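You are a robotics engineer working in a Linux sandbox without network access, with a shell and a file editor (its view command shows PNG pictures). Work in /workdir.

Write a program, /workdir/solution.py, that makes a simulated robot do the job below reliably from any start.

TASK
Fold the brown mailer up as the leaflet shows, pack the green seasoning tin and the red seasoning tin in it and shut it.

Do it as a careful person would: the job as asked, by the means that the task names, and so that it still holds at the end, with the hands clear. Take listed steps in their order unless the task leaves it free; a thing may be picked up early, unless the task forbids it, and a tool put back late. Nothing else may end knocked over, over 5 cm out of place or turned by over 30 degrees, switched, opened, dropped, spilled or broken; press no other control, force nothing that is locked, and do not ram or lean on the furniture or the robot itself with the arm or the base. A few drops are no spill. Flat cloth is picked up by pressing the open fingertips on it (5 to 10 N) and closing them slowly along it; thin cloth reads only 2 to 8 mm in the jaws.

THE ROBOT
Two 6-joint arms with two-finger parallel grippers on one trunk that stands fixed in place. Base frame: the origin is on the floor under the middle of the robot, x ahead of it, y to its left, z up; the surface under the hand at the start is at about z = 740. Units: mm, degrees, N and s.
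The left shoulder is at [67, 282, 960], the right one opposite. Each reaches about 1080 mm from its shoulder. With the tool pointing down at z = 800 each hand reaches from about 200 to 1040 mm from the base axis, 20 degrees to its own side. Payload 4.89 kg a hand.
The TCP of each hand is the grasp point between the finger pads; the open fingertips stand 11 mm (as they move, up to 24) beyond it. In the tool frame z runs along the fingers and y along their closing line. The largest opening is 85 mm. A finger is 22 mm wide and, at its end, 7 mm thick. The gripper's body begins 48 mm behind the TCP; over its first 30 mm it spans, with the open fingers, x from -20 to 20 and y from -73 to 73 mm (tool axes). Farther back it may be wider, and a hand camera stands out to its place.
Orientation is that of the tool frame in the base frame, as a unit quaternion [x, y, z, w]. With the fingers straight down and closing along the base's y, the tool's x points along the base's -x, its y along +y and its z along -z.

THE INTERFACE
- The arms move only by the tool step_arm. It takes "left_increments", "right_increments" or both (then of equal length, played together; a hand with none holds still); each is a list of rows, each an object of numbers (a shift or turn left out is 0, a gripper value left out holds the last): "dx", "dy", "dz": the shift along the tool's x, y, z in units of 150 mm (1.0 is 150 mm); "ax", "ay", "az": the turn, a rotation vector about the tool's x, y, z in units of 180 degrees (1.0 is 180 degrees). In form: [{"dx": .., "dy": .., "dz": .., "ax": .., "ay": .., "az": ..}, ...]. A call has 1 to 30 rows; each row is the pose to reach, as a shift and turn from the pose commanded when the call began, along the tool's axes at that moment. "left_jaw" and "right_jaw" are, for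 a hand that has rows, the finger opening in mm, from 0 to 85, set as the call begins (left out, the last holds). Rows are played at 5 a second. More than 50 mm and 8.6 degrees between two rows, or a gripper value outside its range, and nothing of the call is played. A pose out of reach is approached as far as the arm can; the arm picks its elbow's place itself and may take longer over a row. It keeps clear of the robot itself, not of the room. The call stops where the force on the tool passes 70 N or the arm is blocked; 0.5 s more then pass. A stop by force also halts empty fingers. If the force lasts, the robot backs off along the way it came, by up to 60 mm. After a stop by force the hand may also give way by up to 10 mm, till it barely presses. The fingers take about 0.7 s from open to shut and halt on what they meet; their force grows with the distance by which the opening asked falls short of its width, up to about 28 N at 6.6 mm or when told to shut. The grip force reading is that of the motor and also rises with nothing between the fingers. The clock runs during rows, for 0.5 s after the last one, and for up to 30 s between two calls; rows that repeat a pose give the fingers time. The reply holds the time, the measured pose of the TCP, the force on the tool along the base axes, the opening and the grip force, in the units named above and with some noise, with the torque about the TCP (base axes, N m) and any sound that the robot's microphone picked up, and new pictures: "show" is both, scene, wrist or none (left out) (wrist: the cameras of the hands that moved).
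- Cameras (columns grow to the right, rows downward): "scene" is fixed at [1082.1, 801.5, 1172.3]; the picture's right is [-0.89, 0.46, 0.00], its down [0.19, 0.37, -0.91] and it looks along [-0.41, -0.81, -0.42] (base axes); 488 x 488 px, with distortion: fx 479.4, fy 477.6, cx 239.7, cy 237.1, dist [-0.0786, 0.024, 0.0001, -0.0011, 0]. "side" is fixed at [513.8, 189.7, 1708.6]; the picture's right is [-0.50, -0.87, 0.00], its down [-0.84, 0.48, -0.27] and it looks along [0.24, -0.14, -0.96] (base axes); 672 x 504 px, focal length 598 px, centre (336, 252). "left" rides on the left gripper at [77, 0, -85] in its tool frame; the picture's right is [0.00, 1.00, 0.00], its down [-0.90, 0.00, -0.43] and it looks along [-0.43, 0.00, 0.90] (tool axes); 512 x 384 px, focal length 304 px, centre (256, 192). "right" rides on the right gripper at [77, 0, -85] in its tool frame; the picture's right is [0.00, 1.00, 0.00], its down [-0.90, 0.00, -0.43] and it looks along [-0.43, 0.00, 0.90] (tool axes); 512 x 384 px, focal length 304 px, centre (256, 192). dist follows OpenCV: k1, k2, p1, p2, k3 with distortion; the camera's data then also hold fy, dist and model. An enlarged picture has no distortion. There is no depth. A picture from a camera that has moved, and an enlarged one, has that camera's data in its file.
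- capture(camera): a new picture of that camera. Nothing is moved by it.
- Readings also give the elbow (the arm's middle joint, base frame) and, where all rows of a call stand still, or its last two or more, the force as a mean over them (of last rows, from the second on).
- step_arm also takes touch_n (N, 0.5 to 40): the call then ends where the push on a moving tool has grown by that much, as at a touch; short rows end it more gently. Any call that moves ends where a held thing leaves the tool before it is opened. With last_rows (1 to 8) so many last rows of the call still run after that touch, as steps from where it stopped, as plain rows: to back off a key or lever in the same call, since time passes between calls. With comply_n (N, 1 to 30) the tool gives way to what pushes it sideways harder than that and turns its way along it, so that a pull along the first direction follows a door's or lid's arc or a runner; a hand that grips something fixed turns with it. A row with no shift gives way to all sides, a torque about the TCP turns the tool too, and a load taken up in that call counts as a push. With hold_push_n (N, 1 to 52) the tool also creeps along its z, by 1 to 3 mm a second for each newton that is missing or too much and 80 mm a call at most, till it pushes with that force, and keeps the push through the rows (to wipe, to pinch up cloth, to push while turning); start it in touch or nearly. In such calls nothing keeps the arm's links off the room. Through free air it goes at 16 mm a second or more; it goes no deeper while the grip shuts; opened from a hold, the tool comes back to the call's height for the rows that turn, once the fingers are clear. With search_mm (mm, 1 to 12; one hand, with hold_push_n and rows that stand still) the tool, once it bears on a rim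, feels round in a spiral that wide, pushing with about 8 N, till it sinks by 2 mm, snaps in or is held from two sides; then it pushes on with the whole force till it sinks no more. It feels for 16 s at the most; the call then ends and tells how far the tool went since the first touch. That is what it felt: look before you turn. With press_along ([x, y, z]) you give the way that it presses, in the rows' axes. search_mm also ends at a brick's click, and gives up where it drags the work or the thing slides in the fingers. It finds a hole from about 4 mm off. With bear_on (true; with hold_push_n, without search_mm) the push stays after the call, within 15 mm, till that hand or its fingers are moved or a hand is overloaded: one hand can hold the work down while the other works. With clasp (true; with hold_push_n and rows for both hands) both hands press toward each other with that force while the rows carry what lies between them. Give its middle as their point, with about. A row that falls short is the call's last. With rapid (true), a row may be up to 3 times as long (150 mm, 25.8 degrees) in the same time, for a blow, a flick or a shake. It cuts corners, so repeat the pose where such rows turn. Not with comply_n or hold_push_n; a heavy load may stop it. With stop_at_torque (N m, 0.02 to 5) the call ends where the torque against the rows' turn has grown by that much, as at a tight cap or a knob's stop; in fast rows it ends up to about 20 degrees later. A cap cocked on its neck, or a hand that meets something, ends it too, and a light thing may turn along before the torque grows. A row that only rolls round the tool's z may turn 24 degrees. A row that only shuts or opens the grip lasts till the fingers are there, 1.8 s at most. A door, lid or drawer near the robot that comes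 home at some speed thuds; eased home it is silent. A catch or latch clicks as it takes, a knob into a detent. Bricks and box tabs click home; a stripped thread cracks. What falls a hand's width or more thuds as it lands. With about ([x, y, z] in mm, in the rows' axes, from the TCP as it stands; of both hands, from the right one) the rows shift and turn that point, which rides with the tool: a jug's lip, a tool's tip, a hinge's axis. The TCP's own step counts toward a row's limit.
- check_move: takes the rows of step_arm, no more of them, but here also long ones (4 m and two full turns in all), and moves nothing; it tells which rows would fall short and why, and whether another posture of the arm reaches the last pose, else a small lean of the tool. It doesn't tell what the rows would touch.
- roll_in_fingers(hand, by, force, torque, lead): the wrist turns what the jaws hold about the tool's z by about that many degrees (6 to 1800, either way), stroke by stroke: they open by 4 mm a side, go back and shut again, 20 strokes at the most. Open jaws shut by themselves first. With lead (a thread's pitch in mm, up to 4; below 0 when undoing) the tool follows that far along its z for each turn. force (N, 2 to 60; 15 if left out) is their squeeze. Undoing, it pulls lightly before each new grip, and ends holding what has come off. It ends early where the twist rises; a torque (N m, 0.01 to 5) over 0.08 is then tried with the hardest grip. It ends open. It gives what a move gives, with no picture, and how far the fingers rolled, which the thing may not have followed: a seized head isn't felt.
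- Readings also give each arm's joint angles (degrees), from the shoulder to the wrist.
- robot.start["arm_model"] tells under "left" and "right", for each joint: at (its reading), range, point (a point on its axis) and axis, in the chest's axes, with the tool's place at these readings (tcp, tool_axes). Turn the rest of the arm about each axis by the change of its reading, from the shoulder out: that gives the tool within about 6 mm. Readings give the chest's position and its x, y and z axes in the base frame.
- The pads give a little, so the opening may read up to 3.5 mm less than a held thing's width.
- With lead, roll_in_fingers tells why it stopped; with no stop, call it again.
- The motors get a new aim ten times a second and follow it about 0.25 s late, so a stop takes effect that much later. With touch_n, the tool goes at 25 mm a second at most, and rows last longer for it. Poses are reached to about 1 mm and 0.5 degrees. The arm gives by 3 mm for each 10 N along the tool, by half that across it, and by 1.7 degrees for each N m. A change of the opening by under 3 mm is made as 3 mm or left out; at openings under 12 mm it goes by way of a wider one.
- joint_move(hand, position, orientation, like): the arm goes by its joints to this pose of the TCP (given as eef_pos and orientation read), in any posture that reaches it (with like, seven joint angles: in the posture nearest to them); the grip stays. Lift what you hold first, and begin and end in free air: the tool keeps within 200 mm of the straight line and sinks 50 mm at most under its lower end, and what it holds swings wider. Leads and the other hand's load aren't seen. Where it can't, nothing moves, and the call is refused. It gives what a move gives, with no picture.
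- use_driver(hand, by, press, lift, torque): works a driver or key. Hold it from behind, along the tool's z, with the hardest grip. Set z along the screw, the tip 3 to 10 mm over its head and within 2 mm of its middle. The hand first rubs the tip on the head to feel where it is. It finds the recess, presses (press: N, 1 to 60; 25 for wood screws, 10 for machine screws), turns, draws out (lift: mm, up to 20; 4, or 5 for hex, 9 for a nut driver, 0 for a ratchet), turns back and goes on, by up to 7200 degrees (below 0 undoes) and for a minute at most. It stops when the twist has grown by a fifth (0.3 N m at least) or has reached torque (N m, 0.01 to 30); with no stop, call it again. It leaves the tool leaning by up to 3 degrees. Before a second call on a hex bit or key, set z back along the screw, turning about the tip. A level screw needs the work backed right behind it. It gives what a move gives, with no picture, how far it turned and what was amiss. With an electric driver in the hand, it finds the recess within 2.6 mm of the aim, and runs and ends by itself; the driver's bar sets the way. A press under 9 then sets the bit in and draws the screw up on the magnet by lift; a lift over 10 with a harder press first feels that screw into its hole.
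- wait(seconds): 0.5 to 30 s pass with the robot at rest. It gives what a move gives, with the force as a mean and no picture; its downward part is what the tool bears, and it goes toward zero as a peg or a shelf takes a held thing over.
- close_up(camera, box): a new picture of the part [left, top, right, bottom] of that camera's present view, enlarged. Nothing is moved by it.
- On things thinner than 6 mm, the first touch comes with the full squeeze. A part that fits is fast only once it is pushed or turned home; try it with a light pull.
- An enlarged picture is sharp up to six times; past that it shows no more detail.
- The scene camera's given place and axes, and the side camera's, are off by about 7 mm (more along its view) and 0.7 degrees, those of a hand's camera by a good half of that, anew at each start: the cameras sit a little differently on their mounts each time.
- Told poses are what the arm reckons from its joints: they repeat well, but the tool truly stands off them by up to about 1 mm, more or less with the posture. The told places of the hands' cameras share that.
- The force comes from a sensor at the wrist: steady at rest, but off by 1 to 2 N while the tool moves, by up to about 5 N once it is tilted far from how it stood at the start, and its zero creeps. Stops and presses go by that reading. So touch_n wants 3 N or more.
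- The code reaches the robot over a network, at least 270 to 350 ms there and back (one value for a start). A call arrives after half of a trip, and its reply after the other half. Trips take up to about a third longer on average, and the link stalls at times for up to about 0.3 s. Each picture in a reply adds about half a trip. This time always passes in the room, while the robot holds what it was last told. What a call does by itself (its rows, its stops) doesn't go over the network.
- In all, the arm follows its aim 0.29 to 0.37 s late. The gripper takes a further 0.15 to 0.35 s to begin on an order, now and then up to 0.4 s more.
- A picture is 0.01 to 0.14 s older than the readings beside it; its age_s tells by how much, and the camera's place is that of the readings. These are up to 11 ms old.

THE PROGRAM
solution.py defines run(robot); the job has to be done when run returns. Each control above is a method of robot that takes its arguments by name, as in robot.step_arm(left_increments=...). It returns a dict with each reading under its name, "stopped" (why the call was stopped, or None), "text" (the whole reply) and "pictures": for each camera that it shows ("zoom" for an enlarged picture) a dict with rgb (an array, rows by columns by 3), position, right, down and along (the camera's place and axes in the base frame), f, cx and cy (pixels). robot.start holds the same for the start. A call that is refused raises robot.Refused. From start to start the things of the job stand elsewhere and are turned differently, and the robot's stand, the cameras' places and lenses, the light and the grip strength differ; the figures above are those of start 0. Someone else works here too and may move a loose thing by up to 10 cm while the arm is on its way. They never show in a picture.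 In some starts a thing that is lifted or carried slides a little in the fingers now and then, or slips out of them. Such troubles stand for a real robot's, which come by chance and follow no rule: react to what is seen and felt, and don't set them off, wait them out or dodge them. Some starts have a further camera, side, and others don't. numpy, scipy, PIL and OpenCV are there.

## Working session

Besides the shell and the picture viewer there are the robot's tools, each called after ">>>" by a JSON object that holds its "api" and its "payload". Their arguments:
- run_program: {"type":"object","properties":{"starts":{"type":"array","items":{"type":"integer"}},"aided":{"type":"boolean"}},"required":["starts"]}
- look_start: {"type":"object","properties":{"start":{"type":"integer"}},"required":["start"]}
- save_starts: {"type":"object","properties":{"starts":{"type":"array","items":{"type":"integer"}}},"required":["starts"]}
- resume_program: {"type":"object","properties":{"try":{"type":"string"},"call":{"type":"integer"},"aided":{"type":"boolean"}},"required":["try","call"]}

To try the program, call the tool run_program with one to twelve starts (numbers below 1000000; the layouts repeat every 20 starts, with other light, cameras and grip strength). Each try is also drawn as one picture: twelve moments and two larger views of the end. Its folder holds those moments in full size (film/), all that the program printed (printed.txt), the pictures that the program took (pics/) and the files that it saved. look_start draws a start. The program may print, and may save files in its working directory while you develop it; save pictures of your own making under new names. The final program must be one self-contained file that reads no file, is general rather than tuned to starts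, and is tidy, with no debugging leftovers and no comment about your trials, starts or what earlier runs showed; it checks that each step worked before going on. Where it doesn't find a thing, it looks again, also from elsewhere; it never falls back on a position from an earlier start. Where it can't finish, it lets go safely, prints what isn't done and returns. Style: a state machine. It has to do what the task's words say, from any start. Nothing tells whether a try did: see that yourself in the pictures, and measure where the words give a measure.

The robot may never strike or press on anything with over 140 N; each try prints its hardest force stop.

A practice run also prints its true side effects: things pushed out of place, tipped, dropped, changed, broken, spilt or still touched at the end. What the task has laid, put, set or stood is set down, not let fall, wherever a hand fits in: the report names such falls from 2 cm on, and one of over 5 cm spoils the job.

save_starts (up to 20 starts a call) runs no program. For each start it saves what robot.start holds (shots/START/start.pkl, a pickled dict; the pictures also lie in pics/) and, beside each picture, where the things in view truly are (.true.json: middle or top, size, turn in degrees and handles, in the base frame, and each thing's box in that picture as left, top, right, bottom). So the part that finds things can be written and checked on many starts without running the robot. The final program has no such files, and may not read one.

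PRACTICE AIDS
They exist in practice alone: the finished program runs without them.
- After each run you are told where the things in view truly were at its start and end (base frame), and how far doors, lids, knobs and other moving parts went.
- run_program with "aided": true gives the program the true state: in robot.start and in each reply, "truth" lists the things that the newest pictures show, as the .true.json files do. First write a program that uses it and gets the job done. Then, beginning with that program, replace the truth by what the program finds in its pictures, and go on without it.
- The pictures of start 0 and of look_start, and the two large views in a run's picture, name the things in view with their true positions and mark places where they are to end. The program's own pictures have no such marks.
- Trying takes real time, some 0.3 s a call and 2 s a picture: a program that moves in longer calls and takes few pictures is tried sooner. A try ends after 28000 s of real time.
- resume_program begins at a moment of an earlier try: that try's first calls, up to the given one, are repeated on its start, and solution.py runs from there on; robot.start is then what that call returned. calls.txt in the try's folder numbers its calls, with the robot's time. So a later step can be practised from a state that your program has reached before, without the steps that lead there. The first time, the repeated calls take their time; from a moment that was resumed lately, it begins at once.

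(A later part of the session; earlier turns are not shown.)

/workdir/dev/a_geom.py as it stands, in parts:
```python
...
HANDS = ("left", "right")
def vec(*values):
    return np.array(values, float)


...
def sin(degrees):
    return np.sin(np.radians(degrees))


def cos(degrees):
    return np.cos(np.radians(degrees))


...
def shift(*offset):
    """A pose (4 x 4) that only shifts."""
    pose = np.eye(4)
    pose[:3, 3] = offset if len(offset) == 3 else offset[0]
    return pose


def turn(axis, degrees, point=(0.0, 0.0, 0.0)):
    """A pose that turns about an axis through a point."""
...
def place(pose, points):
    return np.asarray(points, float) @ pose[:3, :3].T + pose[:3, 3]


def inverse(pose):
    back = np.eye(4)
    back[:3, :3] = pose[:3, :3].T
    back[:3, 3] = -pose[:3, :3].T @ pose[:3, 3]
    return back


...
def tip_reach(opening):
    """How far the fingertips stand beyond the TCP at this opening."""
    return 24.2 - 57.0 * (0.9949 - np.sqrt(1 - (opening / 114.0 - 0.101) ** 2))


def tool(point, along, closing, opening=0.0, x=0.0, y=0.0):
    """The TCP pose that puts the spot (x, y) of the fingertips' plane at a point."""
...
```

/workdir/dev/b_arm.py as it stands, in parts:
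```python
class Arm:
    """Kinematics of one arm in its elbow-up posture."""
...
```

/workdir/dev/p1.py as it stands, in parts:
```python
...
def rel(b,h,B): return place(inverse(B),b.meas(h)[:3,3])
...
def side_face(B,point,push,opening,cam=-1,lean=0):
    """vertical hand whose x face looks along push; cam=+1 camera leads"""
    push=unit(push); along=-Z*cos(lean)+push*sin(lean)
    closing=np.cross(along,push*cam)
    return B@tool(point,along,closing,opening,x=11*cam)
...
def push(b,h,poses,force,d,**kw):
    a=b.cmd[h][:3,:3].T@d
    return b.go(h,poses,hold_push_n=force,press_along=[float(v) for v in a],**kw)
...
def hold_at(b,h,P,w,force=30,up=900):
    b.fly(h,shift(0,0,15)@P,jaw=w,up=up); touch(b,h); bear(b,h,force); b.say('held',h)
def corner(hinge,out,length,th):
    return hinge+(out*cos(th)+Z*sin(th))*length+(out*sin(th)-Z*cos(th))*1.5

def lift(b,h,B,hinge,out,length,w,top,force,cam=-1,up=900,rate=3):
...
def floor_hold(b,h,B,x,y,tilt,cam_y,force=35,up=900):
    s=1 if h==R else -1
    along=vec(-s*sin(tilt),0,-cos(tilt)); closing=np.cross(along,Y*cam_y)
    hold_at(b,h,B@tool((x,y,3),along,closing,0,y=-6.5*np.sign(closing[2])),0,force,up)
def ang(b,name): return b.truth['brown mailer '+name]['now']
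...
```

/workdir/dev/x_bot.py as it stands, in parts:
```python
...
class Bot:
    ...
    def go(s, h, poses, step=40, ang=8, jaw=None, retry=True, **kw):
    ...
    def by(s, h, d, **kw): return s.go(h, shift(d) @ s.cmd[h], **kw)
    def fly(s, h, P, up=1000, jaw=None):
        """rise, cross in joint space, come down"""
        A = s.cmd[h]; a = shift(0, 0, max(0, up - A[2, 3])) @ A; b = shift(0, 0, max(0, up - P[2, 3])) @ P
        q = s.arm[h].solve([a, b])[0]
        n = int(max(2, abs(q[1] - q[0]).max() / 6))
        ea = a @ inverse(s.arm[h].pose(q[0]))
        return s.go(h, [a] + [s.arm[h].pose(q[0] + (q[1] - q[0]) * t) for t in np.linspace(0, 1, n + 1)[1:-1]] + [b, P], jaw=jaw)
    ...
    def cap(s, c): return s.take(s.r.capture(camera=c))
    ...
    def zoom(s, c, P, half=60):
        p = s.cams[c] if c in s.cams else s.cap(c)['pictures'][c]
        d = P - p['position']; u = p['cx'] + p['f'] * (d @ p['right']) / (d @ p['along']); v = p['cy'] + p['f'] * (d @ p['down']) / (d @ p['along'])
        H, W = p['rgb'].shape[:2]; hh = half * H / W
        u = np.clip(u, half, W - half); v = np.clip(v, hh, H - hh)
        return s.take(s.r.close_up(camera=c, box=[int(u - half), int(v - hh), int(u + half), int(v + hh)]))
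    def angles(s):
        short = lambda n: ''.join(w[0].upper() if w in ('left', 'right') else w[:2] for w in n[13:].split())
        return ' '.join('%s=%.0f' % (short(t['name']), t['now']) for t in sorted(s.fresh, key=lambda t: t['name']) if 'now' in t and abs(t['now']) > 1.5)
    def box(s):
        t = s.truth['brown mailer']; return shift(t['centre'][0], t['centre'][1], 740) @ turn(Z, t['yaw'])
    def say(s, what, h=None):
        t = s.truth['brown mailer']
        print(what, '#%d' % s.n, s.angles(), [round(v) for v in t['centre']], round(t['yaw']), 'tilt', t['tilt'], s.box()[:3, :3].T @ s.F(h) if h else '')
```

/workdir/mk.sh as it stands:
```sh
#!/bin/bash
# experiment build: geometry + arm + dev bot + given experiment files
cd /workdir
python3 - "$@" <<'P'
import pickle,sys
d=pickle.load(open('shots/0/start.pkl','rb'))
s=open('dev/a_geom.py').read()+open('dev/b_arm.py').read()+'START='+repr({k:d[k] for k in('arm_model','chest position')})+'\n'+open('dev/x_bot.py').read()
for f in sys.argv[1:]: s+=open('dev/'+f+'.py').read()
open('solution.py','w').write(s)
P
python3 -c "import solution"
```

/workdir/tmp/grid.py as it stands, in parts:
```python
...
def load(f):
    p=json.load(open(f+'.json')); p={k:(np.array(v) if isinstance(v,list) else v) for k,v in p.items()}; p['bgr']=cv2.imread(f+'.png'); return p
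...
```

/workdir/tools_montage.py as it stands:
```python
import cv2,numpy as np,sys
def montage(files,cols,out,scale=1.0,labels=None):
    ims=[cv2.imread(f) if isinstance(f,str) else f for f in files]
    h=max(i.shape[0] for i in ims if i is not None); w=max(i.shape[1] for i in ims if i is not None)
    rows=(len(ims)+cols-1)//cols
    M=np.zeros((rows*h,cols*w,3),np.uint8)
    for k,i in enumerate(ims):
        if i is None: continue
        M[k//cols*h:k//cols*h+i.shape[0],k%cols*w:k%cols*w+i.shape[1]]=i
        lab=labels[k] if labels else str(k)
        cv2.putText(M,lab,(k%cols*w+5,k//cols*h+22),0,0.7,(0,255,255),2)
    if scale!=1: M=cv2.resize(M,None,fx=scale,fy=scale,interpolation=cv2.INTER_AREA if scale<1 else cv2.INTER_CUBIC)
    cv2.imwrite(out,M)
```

```bash
cd /workdir && cat dev/p1.py && cat dev/e15.py && cat dev/b_arm.py
```

```text
L,R=HANDS
def rel(b,h,B): return place(inverse(B),b.meas(h)[:3,3])
def hold(b,B,x=190,tilt=50,force=25):
    P=B@tool((x,0,18),(-sin(tilt),0,-cos(tilt)),Y,70,x=-11)
    b.fly(R,P,jaw=70); b.press(R,force); b.say('held',R)
def side_face(B,point,push,opening,cam=-1,lean=0):
    """vertical hand whose x face looks along push; cam=+1 camera leads"""
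    push=unit(push); along=-Z*cos(lean)+push*sin(lean)
    closing=np.cross(along,push*cam)
    return B@tool(point,along,closing,opening,x=11*cam)
def arc(hinge,out,length,th,r2=None,lag=12):
    """tip corner for a vertical pusher at wall angle th"""
    n=out*sin(th)-Z*cos(th); d=out*cos(th)+Z*sin(th)
    if th<=90:
        p=hinge+d*length+n*1.5
        return p-Z*lag*np.clip((th-30)/60,0,1)
    return hinge+d*(length-lag)+n*1.5
def find_edge(b,B,edge,push,opening,cam=-1,up=900):
    b.fly(L,side_face(B,edge-push*8+Z*12,push,opening,cam),up=up,jaw=opening)
    b.by(L,-Z*25,step=2,touch_n=3.5); b.wait(0.5); f=b.F(L)[2]; P=b.meas(L)
    b.go(L,[shift(0,0,f/2.3*0+0.2)@P]*2); b.say('down f=%.1f'%f,L); print(rel(b,L,B))
    b.by(L,B[:3,:3]@push*16,step=1.5,touch_n=3); b.wait(0.5); b.say('edge',L); print(rel(b,L,B))
def drag(b,h,P,move,force=12,w=70):
    b.fly(h,P,jaw=w,up=900); b.press(h,force); A=b.cmd[h]
    b.go(h,move@A,step=15,ang=4); b.say('dragged',h); b.by(h,Z*80)
def bear(b,h,force,n=8,d=-Z):
    a=b.cmd[h][:3,:3].T@d
    b.go(h,[b.cmd[h]]*n,hold_push_n=force,bear_on=True,press_along=[float(v) for v in a])
def push(b,h,poses,force,d,**kw):
    a=b.cmd[h][:3,:3].T@d
    return b.go(h,poses,hold_push_n=force,press_along=[float(v) for v in a],**kw)
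def touch(b,h,far=30,d=-Z,n=3.5):
    b.by(h,d*far,step=3,touch_n=n)
def hold_at(b,h,P,w,force=30,up=900):
    b.fly(h,shift(0,0,15)@P,jaw=w,up=up); touch(b,h); bear(b,h,force); b.say('held',h)
def corner(hinge,out,length,th):
    return hinge+(out*cos(th)+Z*sin(th))*length+(out*sin(th)-Z*cos(th))*1.5

def lift(b,h,B,hinge,out,length,w,top,force,cam=-1,up=900,rate=3):
    D=-B[:3,:3]@out; at=lambda p: side_face(B,p,-out,w,cam)
    e=corner(hinge,out,length,0)
    b.fly(h,at(e+out*7+Z*12),up=up,jaw=w); touch(b,h,25)
    z=rel(b,h,B)[2]-tip_reach(w)+0.7
    b.go(h,[at(e+out*6+Z*z)]*2); push(b,h,[b.cmd[h]]*7,force,D); b.say('in',h)
    A=b.cmd[h]; n=int(top*length/57/rate)
    push(b,h,[shift(B[:3,:3]@(corner(hinge,out,length,t)-e))@A for t in list(np.linspace(0,top,n+1)[1:])+[top]],force,D); b.say('up',h)
    b.go(h,[at(corner(hinge,out,length+8,top)),at(e+out*12+Z*length*sin(top)*0.7)],step=8); b.say('off')
    return at
def floor_hold(b,h,B,x,y,tilt,cam_y,force=35,up=900):
    s=1 if h==R else -1
    along=vec(-s*sin(tilt),0,-cos(tilt)); closing=np.cross(along,Y*cam_y)
    hold_at(b,h,B@tool((x,y,3),along,closing,0,y=-6.5*np.sign(closing[2])),0,force,up)
def ang(b,name): return b.truth['brown mailer '+name]['now']
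def slide(b,h,G):
    for k in range(6):
        B=b.box(); E=G@inverse(B); d=G[:3,3]-B[:3,3]; a=np.degrees(np.arctan2(E[1,0],E[0,0]))
        if np.linalg.norm(d)<8 and abs(a)<2: break
        g=1.25; p=place(B,(0,15,0))-d*0.12; p[2]=758
        b.fly(h,tool(p,-Z,-B[:3,0],80),jaw=80,up=820); touch(b,h,n=4)
        A=b.cmd[h]; goal=shift(d*g)@turn(Z,a*g,B[:3,3])@A
        for j in range(5):
            goal[2,3]=b.cmd[h][2,3]; b.quiet=True
            r=b.go(h,[b.cmd[h]]*2+[goal],step=15,ang=3,hold_push_n=15,retry=False); b.quiet=False
            if not r['stopped']: break
        b.quiet=True; b.by(h,Z*50); b.quiet=False; b.say('slid')
def front(b,h,peak=155):
    o=other(h); s=1 if o==R else -1; B=b.box()
    b.fly(h,side_face(B,(0,-130,120),Y,34),up=850,jaw=34)
    floor_hold(b,o,B,45*s,25,50,1,up=850); B=b.box()
    H=vec(35*s,-54,1.5); out=-Y
    lift(b,h,B,H,out,63,34,38,16,up=800); t0=ang(b,'front wall')
    B=b.box(); H=vec(-25*s,-54,1.5); at=lambda p: side_face(B,p,-out,34); D=-B[:3,:3]@out
    c=corner(H,out,63,t0); b.go(h,[at(c+out*10+Z*10),at(c+out*5-Z*10)]); push(b,h,[b.cmd[h]]*5,8,D); A=b.cmd[h]
    push(b,h,[shift(B[:3,:3]@(corner(H,out,63,t)-c))@A for t in list(np.linspace(t0,55,8)[1:])+[55]],8,D)
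    b.go(h,[at(corner(H,out,63,t)-Z*l) for t,l in ((62,10),(70,10),(80,11),(90,12))]+[at(corner(H,out,51,t)) for t in np.linspace(100,peak,9)]+[at(corner(H,out,51,peak))]*2); b.say('over',h)
    b.go(h,[at(corner(H,out,51,t)) for t in list(range(140,99,-8))+list(range(97,69,-3))]+[at(corner(H,out,51,70)+out*10)]); b.by(h,Z*80); b.say('free')
def run(robot):
    b=Bot(robot); b.cap('side')
    slide(b,L,shift(525,-145,740)@turn(Z,-135))
    front(b,L); B=b.box()
    b.by(R,Z*150); b.fly(R,side_face(B,(0,280,200),-Y,34),jaw=34)
    hold_at(b,L,B@tool((-152,0,3),(sin(55),0,-cos(55)),-Y,70,x=-11),70); B=b.box()
    H=vec(-45,54,1.5); out=Y
    at=lift(b,R,B,H,out,223,34,40,6,rate=6); b.zoom('scene',B[:3,3]+Z*60,100)
class Arm:
    """Kinematics of one arm in its elbow-up posture."""

    def __init__(self, start, hand):
        model = start["arm_model"][hand]
        points = np.array(model["point"]) + start["chest position"]
        normal = vec(*model["axis"][1])
        self.side = 1.0 if hand == "left" else -1.0
        self.base = points[0]
        self.limits = np.delete(np.array(model["range"]), 2, axis=0)
        in_plane = points - np.outer((points - self.base) @ normal, normal)
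        self.upper = np.linalg.norm(in_plane[3] - in_plane[1])
        self.fore = np.linalg.norm(in_plane[4] - in_plane[3])
        self.offset = (points[6] - self.base) @ normal
        tcp = vec(*model["tcp"]) + start["chest position"]
        along = np.cross(normal, model["axis"][5]) * self.side
        self.length = (tcp - points[5]) @ along
        self.wrist = (tcp - points[5]) @ vec(*model["axis"][5]) * self.side

    def solve(self, poses):
        """Joint angles (n x 6), room left to the limits (about mm) and the links' end points."""
        poses = np.asarray(poses).reshape(-1, 4, 4)
        along = poses[:, :3, 2]
        centre = poses[:, :3, 3] - self.length * along - self.base
        radius = np.maximum(np.hypot(centre[:, 0], centre[:, 1]), abs(self.offset) + 1e-6)
        heading = np.arctan2(centre[:, 1], centre[:, 0]) - np.arcsin(self.offset / radius)
        out = np.stack([np.cos(heading), np.sin(heading), 0 * heading], 1)
        normal = np.cross(Z, out)
        link = np.cross(along, normal)
        link /= np.linalg.norm(link, axis=1, keepdims=True) + 1e-9
        wrist = centre - self.wrist * link
        r, h = (wrist * out).sum(1), wrist[:, 2]
        span = np.hypot(r, h)
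        bend = np.arccos(np.clip((span ** 2 - self.upper ** 2 - self.fore ** 2) / (2 * self.upper * self.fore), -1, 1))
        lean = np.arctan2(r, h) - np.arctan2(self.fore * np.sin(bend), self.upper + self.fore * np.cos(bend))
        pitch = np.arctan2(link[:, 2], (link * out).sum(1))
        swing = np.arccos(np.clip(-self.side * (along * normal).sum(1), -1, 1))
        x_axis = poses[:, :3, 0]
        roll = self.side * np.arctan2((np.cross(link, x_axis) * along).sum(1), -(link * x_axis).sum(1))
        joints = np.degrees(np.stack([-self.side * heading, lean, bend, lean + bend + pitch, swing, roll], 1))
        slack = np.minimum(joints - self.limits[:, 0], self.limits[:, 1] - joints)
        slack[:, 2] = self.limits[2, 1] - joints[:, 2]
        slack[:, 4] = 75.0 - abs(joints[:, 4] - 90.0)
        room = np.min([2.5 * slack.min(1), self.upper + self.fore - span, radius - 260.0], axis=0)
        elbow = self.upper * (np.sin(lean)[:, None] * out + np.cos(lean)[:, None] * Z)
        aside = self.offset * normal
        links = np.stack([aside, elbow + aside, elbow, wrist - aside, wrist, centre], 1) + self.base
        return joints, room, links

    def pose(self, joints):
        q = joints
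        pose = shift(self.base) @ turn(Z, -self.side * q[0]) @ turn(Y, q[1]) @ shift(0, 0, self.upper)
        pose = pose @ turn(Y, q[2]) @ shift(0, self.offset, self.fore) @ turn(Y, -q[3]) @ shift(self.wrist, 0, 0)
        return pose @ turn(X, self.side * (q[4] - 90)) @ turn(Y, 180) @ turn(Z, -self.side * q[5]) @ shift(0, 0, self.length)
```

```bash
cd /workdir && ls runs runs/023_start11 runs/023_start11/* | head -80; cat runs/023_start11/printed.txt | tail -30; cat v.py; ls tmp
```

```text
runs/023_start11/calls.txt
runs/023_start11/film.png
runs/023_start11/printed.txt
runs/023_start11/solution.py

runs:
002_start14
003_start11
004_start11
005_start11
006_start11
007_start11
008_start11
009_start11
010_start11
011_start11
012_start11
013_start11
014_start11
015_start11
016_start11
017_start11
018_start11
019_start11
020_start11
021_start11
022_start11
023_start11

runs/023_start11:
calls.txt
film
film.png
pics
printed.txt
solution.py

runs/023_start11/film:
00_37s.png
01_45s.png
02_57s.png
03_64s.png
04_71s.png
05_85s.png
06_91s.png
07_103s.png
08_111s.png
09_117s.png
10_132s.png
11_133s.png

runs/023_start11/pics:
022_side.json
022_side.png
068_scene.json
068_scene.png
069_zoom.json
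069_zoom.png
slid #6  [521, -144, 742] -135 tilt 0 
held #10  [522, -144, 741] -135 tilt 0 [-0.4  1.8 35.3]
in #14  [522, -145, 741] -135 tilt 0 [ -0.4 -14.8   2.6]
up #15 frwa=38 [522, -145, 741] -135 tilt 0 [-0.6 -8.4  1.1]
off #16 frwa=14 [522, -145, 741] -135 tilt 0 
over #20 frwa=148 Lfrea=-30 Rfrea=-30 [522, -145, 741] -135 tilt 0 [ -0.5 -11.7  10.6]
free #22 frwa=77 Lfrea=-13 Rfrea=-13 [522, -145, 741] -135 tilt 0 
held #27 frwa=77 Lfrea=-13 Rfrea=-13 [522, -145, 742] -135 tilt 0 [ 4.9 -2.  31. ]
in #31 frwa=77 Lfrea=-13 [522, -145, 742] -135 tilt 0 [-0.2  5.2  0.5]
up #32 frwa=77 Lfrea=-13 [522, -145, 742] -135 tilt 0 [-0.1  0.9 -0.1]
off #33 frwa=77 Lfrea=-13 Rfrea=-13 [522, -145, 742] -135 tilt 0 
import sys,glob,os
from tools_montage import montage
run=sorted(glob.glob('runs/*'))[-1] if len(sys.argv)<2 or sys.argv[1]=='-' else sorted(glob.glob('runs/'+sys.argv[1]+'*'))[-1]
pat=sys.argv[2] if len(sys.argv)>2 else 'zoom'
cols=int(sys.argv[3]) if len(sys.argv)>3 else 4
sc=float(sys.argv[4]) if len(sys.argv)>4 else 0.7
f=sorted(glob.glob(run+'/pics/*'+pat+'*.png')+glob.glob(run+'/*'+pat+'*.png'))
if len(sys.argv)>5: f=eval('f['+sys.argv[5]+']')
if os.path.exists('tmp/m.png'): os.remove('tmp/m.png')
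montage(f,min(cols,len(f)),'tmp/m.png',sc,[os.path.basename(x)[:-4] for x in f]); print(run,len(f))
g2.py
grid.py
m.png
o1.png
o2.png
ortho.py
s0.png
scene.png
side.png
tab.py
tab2.py
```

View /workdir/start0/pics/000_side.png

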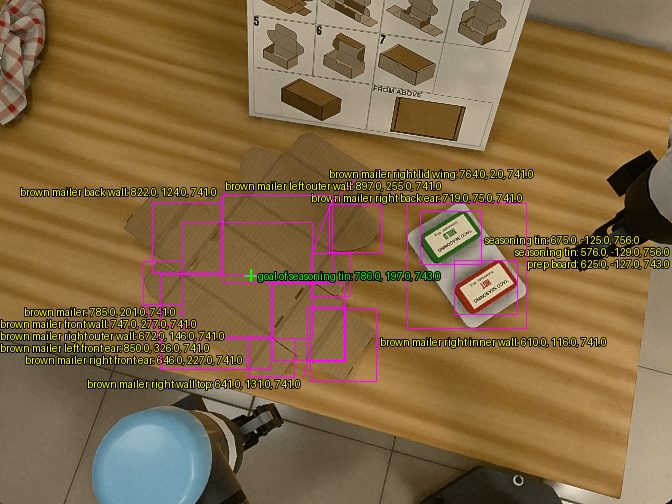

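```bash
cd /workdir && sed -n 40,52p runs/023_start11/calls.txt | cut -c1-160; cat > dev/e16.py <<'E'
def run(robot):
    b=Bot(robot); b.cap('side'); B=b.box(); h=R
    H=vec(-45,54,1.5); out=Y; D=-B[:3,:3]@out
    push(b,h,[b.cmd[h]]*5,12,D); b.say('in',h); print(rel(b,h,B))
    e=corner(H,out,223,0); A=b.cmd[h]; t0=0
    for t1,n in ((2,4),(6,5),(15,7),(30,10),(45,10)):
        A=b.cmd[h]; e=corner(H,out,223,t0)
        push(b,h,[shift(B[:3,:3]@(corner(H,out,223,t)-e))@A for t in list(np.linspace(t0,t1,n+1)[1:])+[t1]],12 if t1<20 else 8,D); b.say('up',h); print(rel(b,h,B)); t0=t1
    b.zoom('scene',B[:3,3]+Z*60,100)
E
./mk.sh p1 e16
```

```text
40 110.6 s step_arm
41 113.1 s step_arm
42 115.7 s step_arm
43 117.0 s step_arm
44 119.3 s step_arm
45 121.8 s step_arm
46 128.1 s step_arm
47 132.0 s step_arm
48 132.4 s capture
49 132.9 s close_up
```

>>> {"api": "resume_program", "payload": {"try": "023_start11", "call": 45, "aided": true}}

```text
start 11: the program ran to its end; ended at 139 s after 9 calls; force stops 0; side effects: tin board was pushed out of place; gift box left side is still touched; picture: runs/024_start11/film.png
truly, at the start (base frame, mm): brown mailer middle [760.0, 51.0, 741.0], turned -156.0 degrees; seasoning tin middle [537.0, -138.0, 756.0], turned -166.0 degrees; brown mailer inside top [762.0, 47.0, 743.0], turned -156.0 degrees; seasoning tin middle [562.0, -235.0, 756.0], turned -166.0 degrees; brown mailer front wall middle [726.0, 129.0, 741.0], turned to 0.0 degrees (shut 90.0, open 0.0); prep board middle [550.0, -187.0, 743.0], turned -166.0 degrees; brown mailer left front ear middle [831.0, 173.0, 741.0], turned to -0.0 degrees (shut 90.0, open 0.0); brown mailer right front ear middle [622.0, 83.0, 741.0], turned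 to -0.0 degrees (shut 90.0, open 0.0); brown mailer left outer wall middle [875.0, 101.0, 741.0], turned to -0.0 degrees (shut 90.0, open 0.0); brown mailer right lid wing middle [731.0, -147.0, 741.0], turned to 0.0 degrees (shut 90.0, open 0.0); brown mailer right outer wall middle [645.0, 1.0, 741.0], turned to -0.0 degrees (shut 90.0, open 0.0); brown mailer left wall top middle [907.0, 115.0, 741.0], turned to 0.0 degrees (shut 90.0, open 0.0); brown mailer right wall top middle [613.0, -13.0, 741.0], turned to 0.0 degrees (shut 90.0, open 0.0); brown mailer right back ear middle [689.0, -72.0, 741.0], turned to 0.0 degrees (shut 90.0, open 0.0); brown mailer left inner wall middle [938.0, 128.0, 741.0], turned to 0.0 degrees (shut 90.0, open 0.0); brown mailer right inner wall middle [582.0, -27.0, 741.0], turned to 0.0 degrees (shut 90.0, open 0.0)
truly, at the end (base frame, mm): brown mailer middle [522.0, -144.0, 742.0], turned -136.0 degrees; seasoning tin middle [693.0, -543.0, 756.0], turned -165.0 degrees; brown mailer inside top [524.0, -146.0, 743.0], turned -136.0 degrees; seasoning tin middle [718.0, -640.0, 756.0], turned -165.0 degrees; brown mailer left wall top middle [636.0, -32.0, 741.0], turned to 0.7 degrees (shut 90.0, open 0.0); brown mailer left outer wall middle [611.0, -56.0, 741.0], turned to -0.1 degrees (shut 90.0, open 0.0); brown mailer left inner wall middle [660.0, -8.0, 742.0], turned to -0.0 degrees (shut 90.0, open 0.0); brown mailer left front ear middle [556.0, -17.0, 770.0], turned to -13.4 degrees (shut 90.0, open 0.0); brown mailer left back ear middle [662.0, -124.0, 742.0], turned to 0.2 degrees (shut 90.0, open 0.0); brown mailer front wall middle [479.0, -100.0, 772.0], turned to 77.0 degrees (shut 90.0, open 0.0); brown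 mailer left lid wing middle [715.0, -191.0, 742.0], turned to -0.1 degrees (shut 90.0, open 0.0); brown mailer back wall middle [582.0, -205.0, 742.0], turned to -0.0 degrees (shut 90.0, open 0.0); brown mailer lid middle [640.0, -265.0, 742.0], turned to 0.4 degrees (shut 90.0, open 0.0); brown mailer tuck flap middle [696.0, -322.0, 743.0], turned to 0.4 degrees (shut 90.0, open 0.0); brown mailer right lid wing middle [565.0, -338.0, 742.0], turned to 0.1 degrees (shut 90.0, open 0.0); brown mailer right back ear middle [499.0, -283.0, 742.0], turned to 0.1 degrees (shut 90.0, open 0.0)
truly, parts that move: brown mailer front wall turns from 90 (shut) to 0 (open) degrees: 0 at the start, 0 to 148.2 on the way, 77 at the end; brown mailer left front ear turns from 90 (shut) to 0 (open) degrees: -0 at the start, -30.4 to 0.1 on the way, -13.4 at the end; brown mailer right front ear turns from 90 (shut) to 0 (open) degrees: -0 at the start, -30.4 to 0.1 on the way, -13.4 at the end; brown mailer left outer wall turns from 90 (shut) to 0 (open) degrees: -0 at the start, -0.1 to 0.6 on the way, -0.1 at the end; brown mailer right lid wing turns from 90 (shut) to 0 (open) degrees: 0 at the start, 0 to 0.1 on the way, 0.1 at the end; brown mailer right outer wall turns from 90 (shut) to 0 (open) degrees: -0 at the start, -0 to 0.1 on the way, 0 at the end; brown mailer left wall top turns from 90 (shut) to 0 (open) degrees: 0 at the start, 0 to 0.7 on the way, 0.7 at the end; brown mailer right wall top turns from 90 (shut) to 0 (open) degrees: 0 at the start, 0 to 0.1 on the way, 0.1 at the end
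in #2 frwa=77 Lfrea=-13 [521, -144, 742] -136 tilt 0 [ 1.9 11.1  0.3]
[-43.4 287.9  23.8]
up #3 frwa=77 Lfrea=-13 li=2 [521, -144, 742] -136 tilt 0 [ 3.5 12.9  0.4]
[-43.4 287.5  31.5]
up #4 bawa=2 frwa=77 Lfrea=-13 li=5 [521, -144, 742] -136 tilt 0 [2.5 9.4 1. ]
[-43.3 286.1  47.8]
up #5 bawa=7 frwa=77 Lfrea=-13 li=10 tufl=4 [521, -144, 743] -136 tilt 1 [2.3 7.3 1. ]
[-44.3 279.5  82.1]
up #6 frwa=77 Lfrea=-13 [521, -144, 742] -136 tilt 0 [-0.5  0.5 -0.2]
[-44.1 247.2 135. ]
up #7 frwa=77 Lfrea=-13 [522, -144, 742] -136 tilt 0 [-0.1  0.1  0.2]
[-44.4 189.1 181.6]
```

```bash
cd /workdir
cat >> dev/p1.py <<'E'
def edge_of(b,names,lengths,y0=54):
    t=0; p=vec(y0,1.5)
    for n,l in zip(names,lengths):
        t+=ang(b,n); p=p+l*vec(cos(t),sin(t))
    return p
E
cat > dev/e17.py <<'E'
def run(robot):
    b=Bot(robot); b.cap('side'); B=b.box()
    b.by(R,Z*150); b.fly(R,side_face(B,(0,280,200),-Y,34),jaw=34)
    floor_hold(b,L,B,-35,160,50,-1,up=900); B=b.box()
    lift(b,R,B,vec(-20,221.5,1.5),Y,56,34,42,16); 
    b.by(L,Z*60)
    hold_at(b,L,B@tool((-152,0,3),(sin(55),0,-cos(55)),-Y,70,x=-11),70,up=800); B=b.box()
    e=edge_of(b,('back wall','lid','tuck flap'),(63,104.5,56)); print(e)
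    at=lambda y,z,lean: side_face(B,(-20,y,z),-Y,34,-1,lean)
    b.go(R,[at(e[0]+8,20,0),at(e[0]+6,10,20)])
    def st(t,r,lean): return at(54+r*cos(t),1.5+r*sin(t),lean)
    b.go(R,[at(e[0]-2,10,20),at(e[0]-5,14,25),at(e[0]-10,20,30)],step=3); b.say('in',R)
    b.go(R,[st(t,205,30) for t in (8,12,16,20)],step=5); b.say('20',R)
    b.go(R,[st(t,200,30) for t in (25,30,35,40,45)],step=10); b.say('45',R)
    b.zoom('scene',B[:3,3]+Z*60,100)
    b.go(R,[st(t,195,30) for t in range(50,91,10)],step=15); b.say('90',R)
    b.zoom('scene',B[:3,3]+Z*60,100)
E
./mk.sh p1 e17
```

```text
(no output)
```

>>> {"api": "resume_program", "payload": {"try": "023_start11", "call": 36, "aided": true}}

```text
start 11: the program ran to its end; ended at 153 s after 24 calls; force stops 0; side effects: tin board was pushed out of place; gift box flap is still touched; gift box left side is still touched; picture: runs/025_start11/film.png
truly, at the start (base frame, mm): brown mailer middle [760.0, 51.0, 741.0], turned -156.0 degrees; seasoning tin middle [537.0, -138.0, 756.0], turned -166.0 degrees; brown mailer inside top [762.0, 47.0, 743.0], turned -156.0 degrees; seasoning tin middle [562.0, -235.0, 756.0], turned -166.0 degrees; brown mailer front wall middle [726.0, 129.0, 741.0], turned to 0.0 degrees (shut 90.0, open 0.0); prep board middle [550.0, -187.0, 743.0], turned -166.0 degrees; brown mailer left front ear middle [831.0, 173.0, 741.0], turned to -0.0 degrees (shut 90.0, open 0.0); brown mailer right front ear middle [622.0, 83.0, 741.0], turned to -0.0 degrees (shut 90.0, open 0.0); brown mailer left outer wall middle [875.0, 101.0, 741.0], turned to -0.0 degrees (shut 90.0, open 0.0); brown mailer right lid wing middle [731.0, -147.0, 741.0], turned to 0.0 degrees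 (shut 90.0, open 0.0); brown mailer right outer wall middle [645.0, 1.0, 741.0], turned to -0.0 degrees (shut 90.0, open 0.0); brown mailer left wall top middle [907.0, 115.0, 741.0], turned to 0.0 degrees (shut 90.0, open 0.0); brown mailer right wall top middle [613.0, -13.0, 741.0], turned to 0.0 degrees (shut 90.0, open 0.0); brown mailer right back ear middle [689.0, -72.0, 741.0], turned to 0.0 degrees (shut 90.0, open 0.0); brown mailer left inner wall middle [938.0, 128.0, 741.0], turned to 0.0 degrees (shut 90.0, open 0.0); brown mailer right inner wall middle [582.0, -27.0, 741.0], turned to 0.0 degrees (shut 90.0, open 0.0)
truly, at the end (base frame, mm): brown mailer middle [523.0, -145.0, 742.0], turned -135.0 degrees; seasoning tin middle [693.0, -543.0, 756.0], turned -165.0 degrees; brown mailer inside top [526.0, -148.0, 743.0], turned -135.0 degrees; seasoning tin middle [718.0, -640.0, 756.0], turned -165.0 degrees; brown mailer left wall top middle [636.0, -32.0, 741.0], turned to 0.6 degrees (shut 90.0, open 0.0); brown mailer tuck flap middle [560.0, -182.0, 934.0], turned to 23.8 degrees (shut 90.0, open 0.0); brown mailer left outer wall middle [611.0, -57.0, 741.0], turned to -0.1 degrees (shut 90.0, open 0.0); brown mailer left inner wall middle [660.0, -8.0, 742.0], turned to -0.0 degrees (shut 90.0, open 0.0); brown mailer left back ear middle [645.0, -107.0, 771.0], turned to 0.1 degrees (shut 90.0, open 0.0); brown mailer left front ear middle [556.0, -18.0, 770.0], turned to -13.4 degrees (shut 90.0, open 0.0); brown mailer lid middle [568.0, -191.0, 856.0], turned to 10.4 degrees (shut 90.0, open 0.0); brown mailer left lid wing middle [643.0, -116.0, 856.0], turned to 0.1 degrees (shut 90.0, open 0.0); brown mailer right lid wing middle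 [494.0, -265.0, 856.0], turned to 0.1 degrees (shut 90.0, open 0.0); brown mailer back wall middle [565.0, -187.0, 773.0], turned to 80.0 degrees (shut 90.0, open 0.0); brown mailer front wall middle [480.0, -102.0, 772.0], turned to 77.0 degrees (shut 90.0, open 0.0); brown mailer right back ear middle [484.0, -267.0, 771.0], turned to 0.1 degrees (shut 90.0, open 0.0)
truly, parts that move: brown mailer front wall turns from 90 (shut) to 0 (open) degrees: 0 at the start, 0 to 148.2 on the way, 77 at the end; brown mailer left front ear turns from 90 (shut) to 0 (open) degrees: -0 at the start, -30.4 to 0.1 on the way, -13.4 at the end; brown mailer right front ear turns from 90 (shut) to 0 (open) degrees: -0 at the start, -30.4 to 0.1 on the way, -13.4 at the end; brown mailer left outer wall turns from 90 (shut) to 0 (open) degrees: -0 at the start, -0.1 to 0.4 on the way, -0.1 at the end; brown mailer right lid wing turns from 90 (shut) to 0 (open) degrees: 0 at the start, 0 to 0.1 on the way, 0.1 at the end; brown mailer right outer wall turns from 90 (shut) to 0 (open) degrees: -0 at the start, -0 to 0.1 on the way, 0 at the end; brown mailer left wall top turns from 90 (shut) to 0 (open) degrees: 0 at the start, 0 to 0.6 on the way, 0.6 at the end; brown mailer right wall top turns from 90 (shut) to 0 (open) degrees: 0 at the start, 0 to 0.1 on the way, 0.1 at the end
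held #6 frwa=77 Lfrea=-13 [522, -145, 742] -135 tilt 0 [  4.6 -10.8  35.2]
in #10 frwa=77 Lfrea=-13 [522, -145, 742] -135 tilt 0 [ 0.1 16.4  1. ]
up #11 frwa=77 Lfrea=-13 tufl=44 [522, -145, 742] -135 tilt 0 [1.8 8.9 3.2]
off #12 frwa=77 Lfrea=-13 tufl=18 [522, -145, 742] -135 tilt 0 
held #16 frwa=77 Lfrea=-13 tufl=18 [523, -145, 742] -135 tilt 0 [ 8.  -4.7 29.6]
[274.8  18.6]
in #18 frwa=77 Lfrea=-13 li=2 tufl=29 [523, -145, 741] -135 tilt 0 [-0.6  4.5  0.6]
20 #19 bawa=11 frwa=77 Lfrea=-13 li=9 tufl=26 [523, -145, 742] -135 tilt 0 [-0.6  1.8  0.1]
45 #20 bawa=32 frwa=77 Lfrea=-13 li=13 tufl=26 [523, -145, 742] -135 tilt 0 [-1.6  2.3 -0.9]
90 #23 bawa=80 frwa=77 Lfrea=-13 li=11 tufl=24 [523, -145, 742] -135 tilt 0 [-0.6  3.   0.8]
```

```bash
cd /workdir && cat > dev/c_mailer.py <<'E'
CARD = 3.0


def mirrored(half):
    """A symmetric outline from its right half."""
    return half + [(-x, y) for x, y in reversed(half)]


def blank_panels():
    """name: (parent, a point on the crease, the way out from it, outline), as the blank lies flat.

    The mailer's frame has x to the right, y towards the lid and its origin on the table under the floor's middle.
    """
    panels = {
        "floor": (None, (0, 0), Y, mirrored([(93.3, -54), (93.3, 54)])),
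        "front": ("floor", (0, -54), -Y, mirrored([(0.1, -107), (7, -110), (10, -117), (90, -117), (90, -54)])),
        "back": ("floor", (0, 54), Y, mirrored([(90, 54), (90, 117)])),
        "lid": ("back", (0, 117), Y, mirrored([(82.3, 117), (82.3, 221.5)])),
        "tuck": ("lid", (0, 221.5), Y, mirrored([(77, 221.5), (77, 257.5), (74.3, 267.5), (67, 274.8), (57, 277.5)])),
    }
    ear = [(90, 57), (135, 57), (139.5, 61), (139.5, 98.5), (115, 113), (90, 115)]
    inner = [(163.2, 51.3), (223.5, 48.5), (223.5, 38), (226, 37), (226, 20), (223.5, 19)]
    wing = [(82.3, 118.5), (94.3, 122), (104.3, 128.3), (114.3, 137), (124.3, 149), (135.4, 162), (135.4, 195), (82.3, 213.5)]
    for side in (-1, 1):
        for name, parent, crease, outline in (
                ("front ear", "front", 90, [(x, -y) for x, y in ear]),
                ("back ear", "back", 90, ear),
                ("outer", "floor", 93.3, [(93.3, 55.5), (156.3, 55.5), (156.3, -55.5), (93.3, -55.5)]),
                ("top", ("outer", side), 156.3, [(156.3, 51.3), (163.2, 51.3), (163.2, -51.3), (156.3, -51.3)]),
                ("inner", ("top", side), 163.2, inner + [(x, -y) for x, y in reversed(inner)]),
                ("wing", "lid", 82.3, wing)):
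            panels[name, side] = (parent, (side * crease, 0), side * X, [(side * x, y) for x, y in outline])
    return panels


PANELS = blank_panels()


def panel_poses(angles):
    """Where each panel has gone from its flat place, for these fold angles."""
    poses = {}
    for name, (parent, crease, out, _) in PANELS.items():
        fold = turn(np.cross(out, Z), angles.get(name, 0.0), (*crease, CARD / 2))
        poses[name] = poses[parent] @ fold if parent else np.eye(4)
    return poses


E
cat > dev/col.py <<'E'
def hull_points(poly, xs, step=4):
    """surface points of a prism: polygon (y,s), x range"""
    poly=np.array(poly,float); pts=[]
    X_=np.linspace(*xs,max(2,int((xs[1]-xs[0])/step)+1))
    for a,b in zip(poly,np.roll(poly,-1,0)):
        for t in np.linspace(0,1,max(2,int(np.linalg.norm(b-a)/step)+1)):
            pts+=[(x,*(a+(b-a)*t)) for x in X_]
    c=poly.astype(np.float32)
    for y in np.arange(poly[:,0].min(),poly[:,0].max(),step):
        for s in np.arange(poly[:,1].min(),poly[:,1].max(),step):
            if cv2.pointPolygonTest(c,(float(y),float(s)),False)>0: pts+=[(xs[0],y,s),(xs[1],y,s)]
    return np.array(pts)
_G={}
def gripper(w):
    w=round(w)
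    if w not in _G:
        t=24.2-tip_reach(w); h=w/2; parts={}
        both=lambda p: np.vstack([p,p*[1,-1,1]])
        parts['finger']=both(hull_points([(h,t),(h+6.5,t),(h+6.5,t+6),(h+13,t+12),(h+13,t+42),(h,t+42)],(-11,11),2.5))
        parts['link']=both(np.vstack([hull_points([(h+13,t+40),(h+28,t+45),(61+12*w/85,84),(38,122),(10,122),(10,72)],(-13,13)),hull_points([(h+3,t+42),(h+20,t+45),(25,80),(5,80)],(-19,19))]))
        parts['palm']=hull_points([(-38,72),(38,72),(38,122),(-38,122)],(-22,22),6)
        parts['body']=np.array([(42*cos(a),42*sin(a),s) for a in range(0,360,10) for s in range(110,320,7)])
        parts['box']=hull_points([(-25,105),(25,105),(25,142),(-25,142)],(-52,-28),6)
        parts['cam']=hull_points([(-25,103),(25,103),(25,137),(-25,137)],(40,97),6)
        _G[w]={k:np.c_[p[:,:2],24.2-p[:,2]] for k,p in parts.items()}
    return _G[w]
def poly_dist(poly,p):
    a=np.array(poly,float); b=np.roll(a,-1,0); d=b-a
    t=np.clip(((p[:,None]-a)*d).sum(2)/(d*d).sum(1),0,1)
    dist=np.linalg.norm(p[:,None]-a-t[...,None]*d,axis=2).min(1)
    cr=((a[:,1]>p[:,None,1])!=(b[:,1]>p[:,None,1]))&(p[:,None,0]<a[:,0]+(p[:,None,1]-a[:,1])*d[:,0]/np.where(d[:,1]==0,1e-9,d[:,1]))
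    return np.where(cr.sum(1)%2==1,0,dist)
def clear(P,w,angles,below=12):
    """clearances (part, panel): mm, for a tool pose in the mailer frame"""
    out={}; T=panel_poses(angles)
    for k,p in gripper(w).items():
        q=place(P,p)
        if q[:,2].min()<below: out[k,'table']=q[:,2].min()
        for n,t in T.items():
            l=place(inverse(t),q); l=l[abs(l[:,2]-1.5)<below+2]
            if len(l):
                d=(np.hypot(poly_dist(PANELS[n][3],l[:,:2]),l[:,2]-1.5)-1.5).min()
                if d<below: out[k,n]=d
    return out
def show(c): return ' '.join('%s/%s=%.0f'%(k,n if isinstance(n,str) else n[0]+'+-'[n[1]<0],d) for (k,n),d in sorted(c.items(),key=lambda i:i[1]))
def apart(P,w,Q,v):
    from scipy.spatial import cKDTree
    a=place(P,np.vstack(list(gripper(w).values()))); b=place(Q,np.vstack(list(gripper(v).values())))
    return cKDTree(a).query(b[::2])[0].min()
E
cat > dev/off.py <<'E'
import pickle
for f in ('a_geom','b_arm','c_mailer','col'): exec(open('/workdir/dev/'+f+'.py').read())
START=pickle.load(open('/workdir/shots/0/start.pkl','rb'))
np.set_printoptions(precision=1, suppress=True, linewidth=200)
ARM={h:Arm(START,h) for h in HANDS}
E
cat > tmp/t1.py <<'E'
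exec(open('/workdir/dev/off.py').read())
def ear_pose(side,end,wall,phi,tilt,yaw,rho=33,r=28,camup=False):
    name=(('front','back')[end>0]+' ear',side); A={'front':wall,'back':wall,name:phi}
    T=panel_poses(A)[name]
    n=-T[:3,2]; p=place(T,(side*(90+rho),end*(54+r),0))
    up=vec(side*cos(yaw)*sin(tilt),-end*sin(yaw)*sin(tilt),cos(tilt))
    closing=np.cross(up,Z); closing*= 1 if camup else -1
    P=tool(p,-up,closing)
    c=np.array([(x,y,24.2) for x in (-11,11) for y in (-6.5,6.5)]+[(x,y,12) for x in (-11,11) for y in (-13,13)])
    return shift(n*-((place(P,c)-p)@n).min())@P,A
for phi,tilt,yaw in ((-15,45,-15),(0,45,-15),(30,45,0),(60,40,10),(90,35,30),(120,30,50),(150,25,70),(170,25,80)):
    P,A=ear_pose(1,1,77,phi,tilt,yaw); A['lid']=4; A['front ear',1]=-13;A['front ear',-1]=-13
    print(phi,place(P,(0,0,24.2)),P[:3,0].round(1),show(clear(P,0,A)))
E
python3 tmp/t1.py
```

```text
-15 [117.3  85.3  23. ] [-0.7 -0.2  0.7] finger/back ear+=-1 cam/wing+=8
0 [123.   77.1  24.9] [-0.7 -0.2  0.7] finger/back ear+=-0 cam/wing+=11
30 [126.2  57.1  29.5] [-0.7  0.   0.7] finger/back ear+=-0
60 [117.6  38.7  33.8] [-0.8  0.1  0.6] finger/back ear+=0
90 [102.6  28.1  36.2] [-0.7  0.4  0.6] finger/back ear+=0
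120 [83.9 26.6 36.6] [-0.6  0.7  0.5] finger/back ear+=0
150 [67.1 34.6 34.7] [-0.3  0.9  0.4] cam/tuck=-1 finger/back ear+=0 cam/lid=1 cam/wing+=9
170 [59.3 44.9 32.3] [-0.2  0.9  0.4] cam/lid=-1 cam/tuck=-1 finger/back ear+=0 cam/wing+=4 finger/back=5
```

```bash
cd /workdir && python3 v.py - zoom 2 0.9
```

```text
runs/025_start11 2
```

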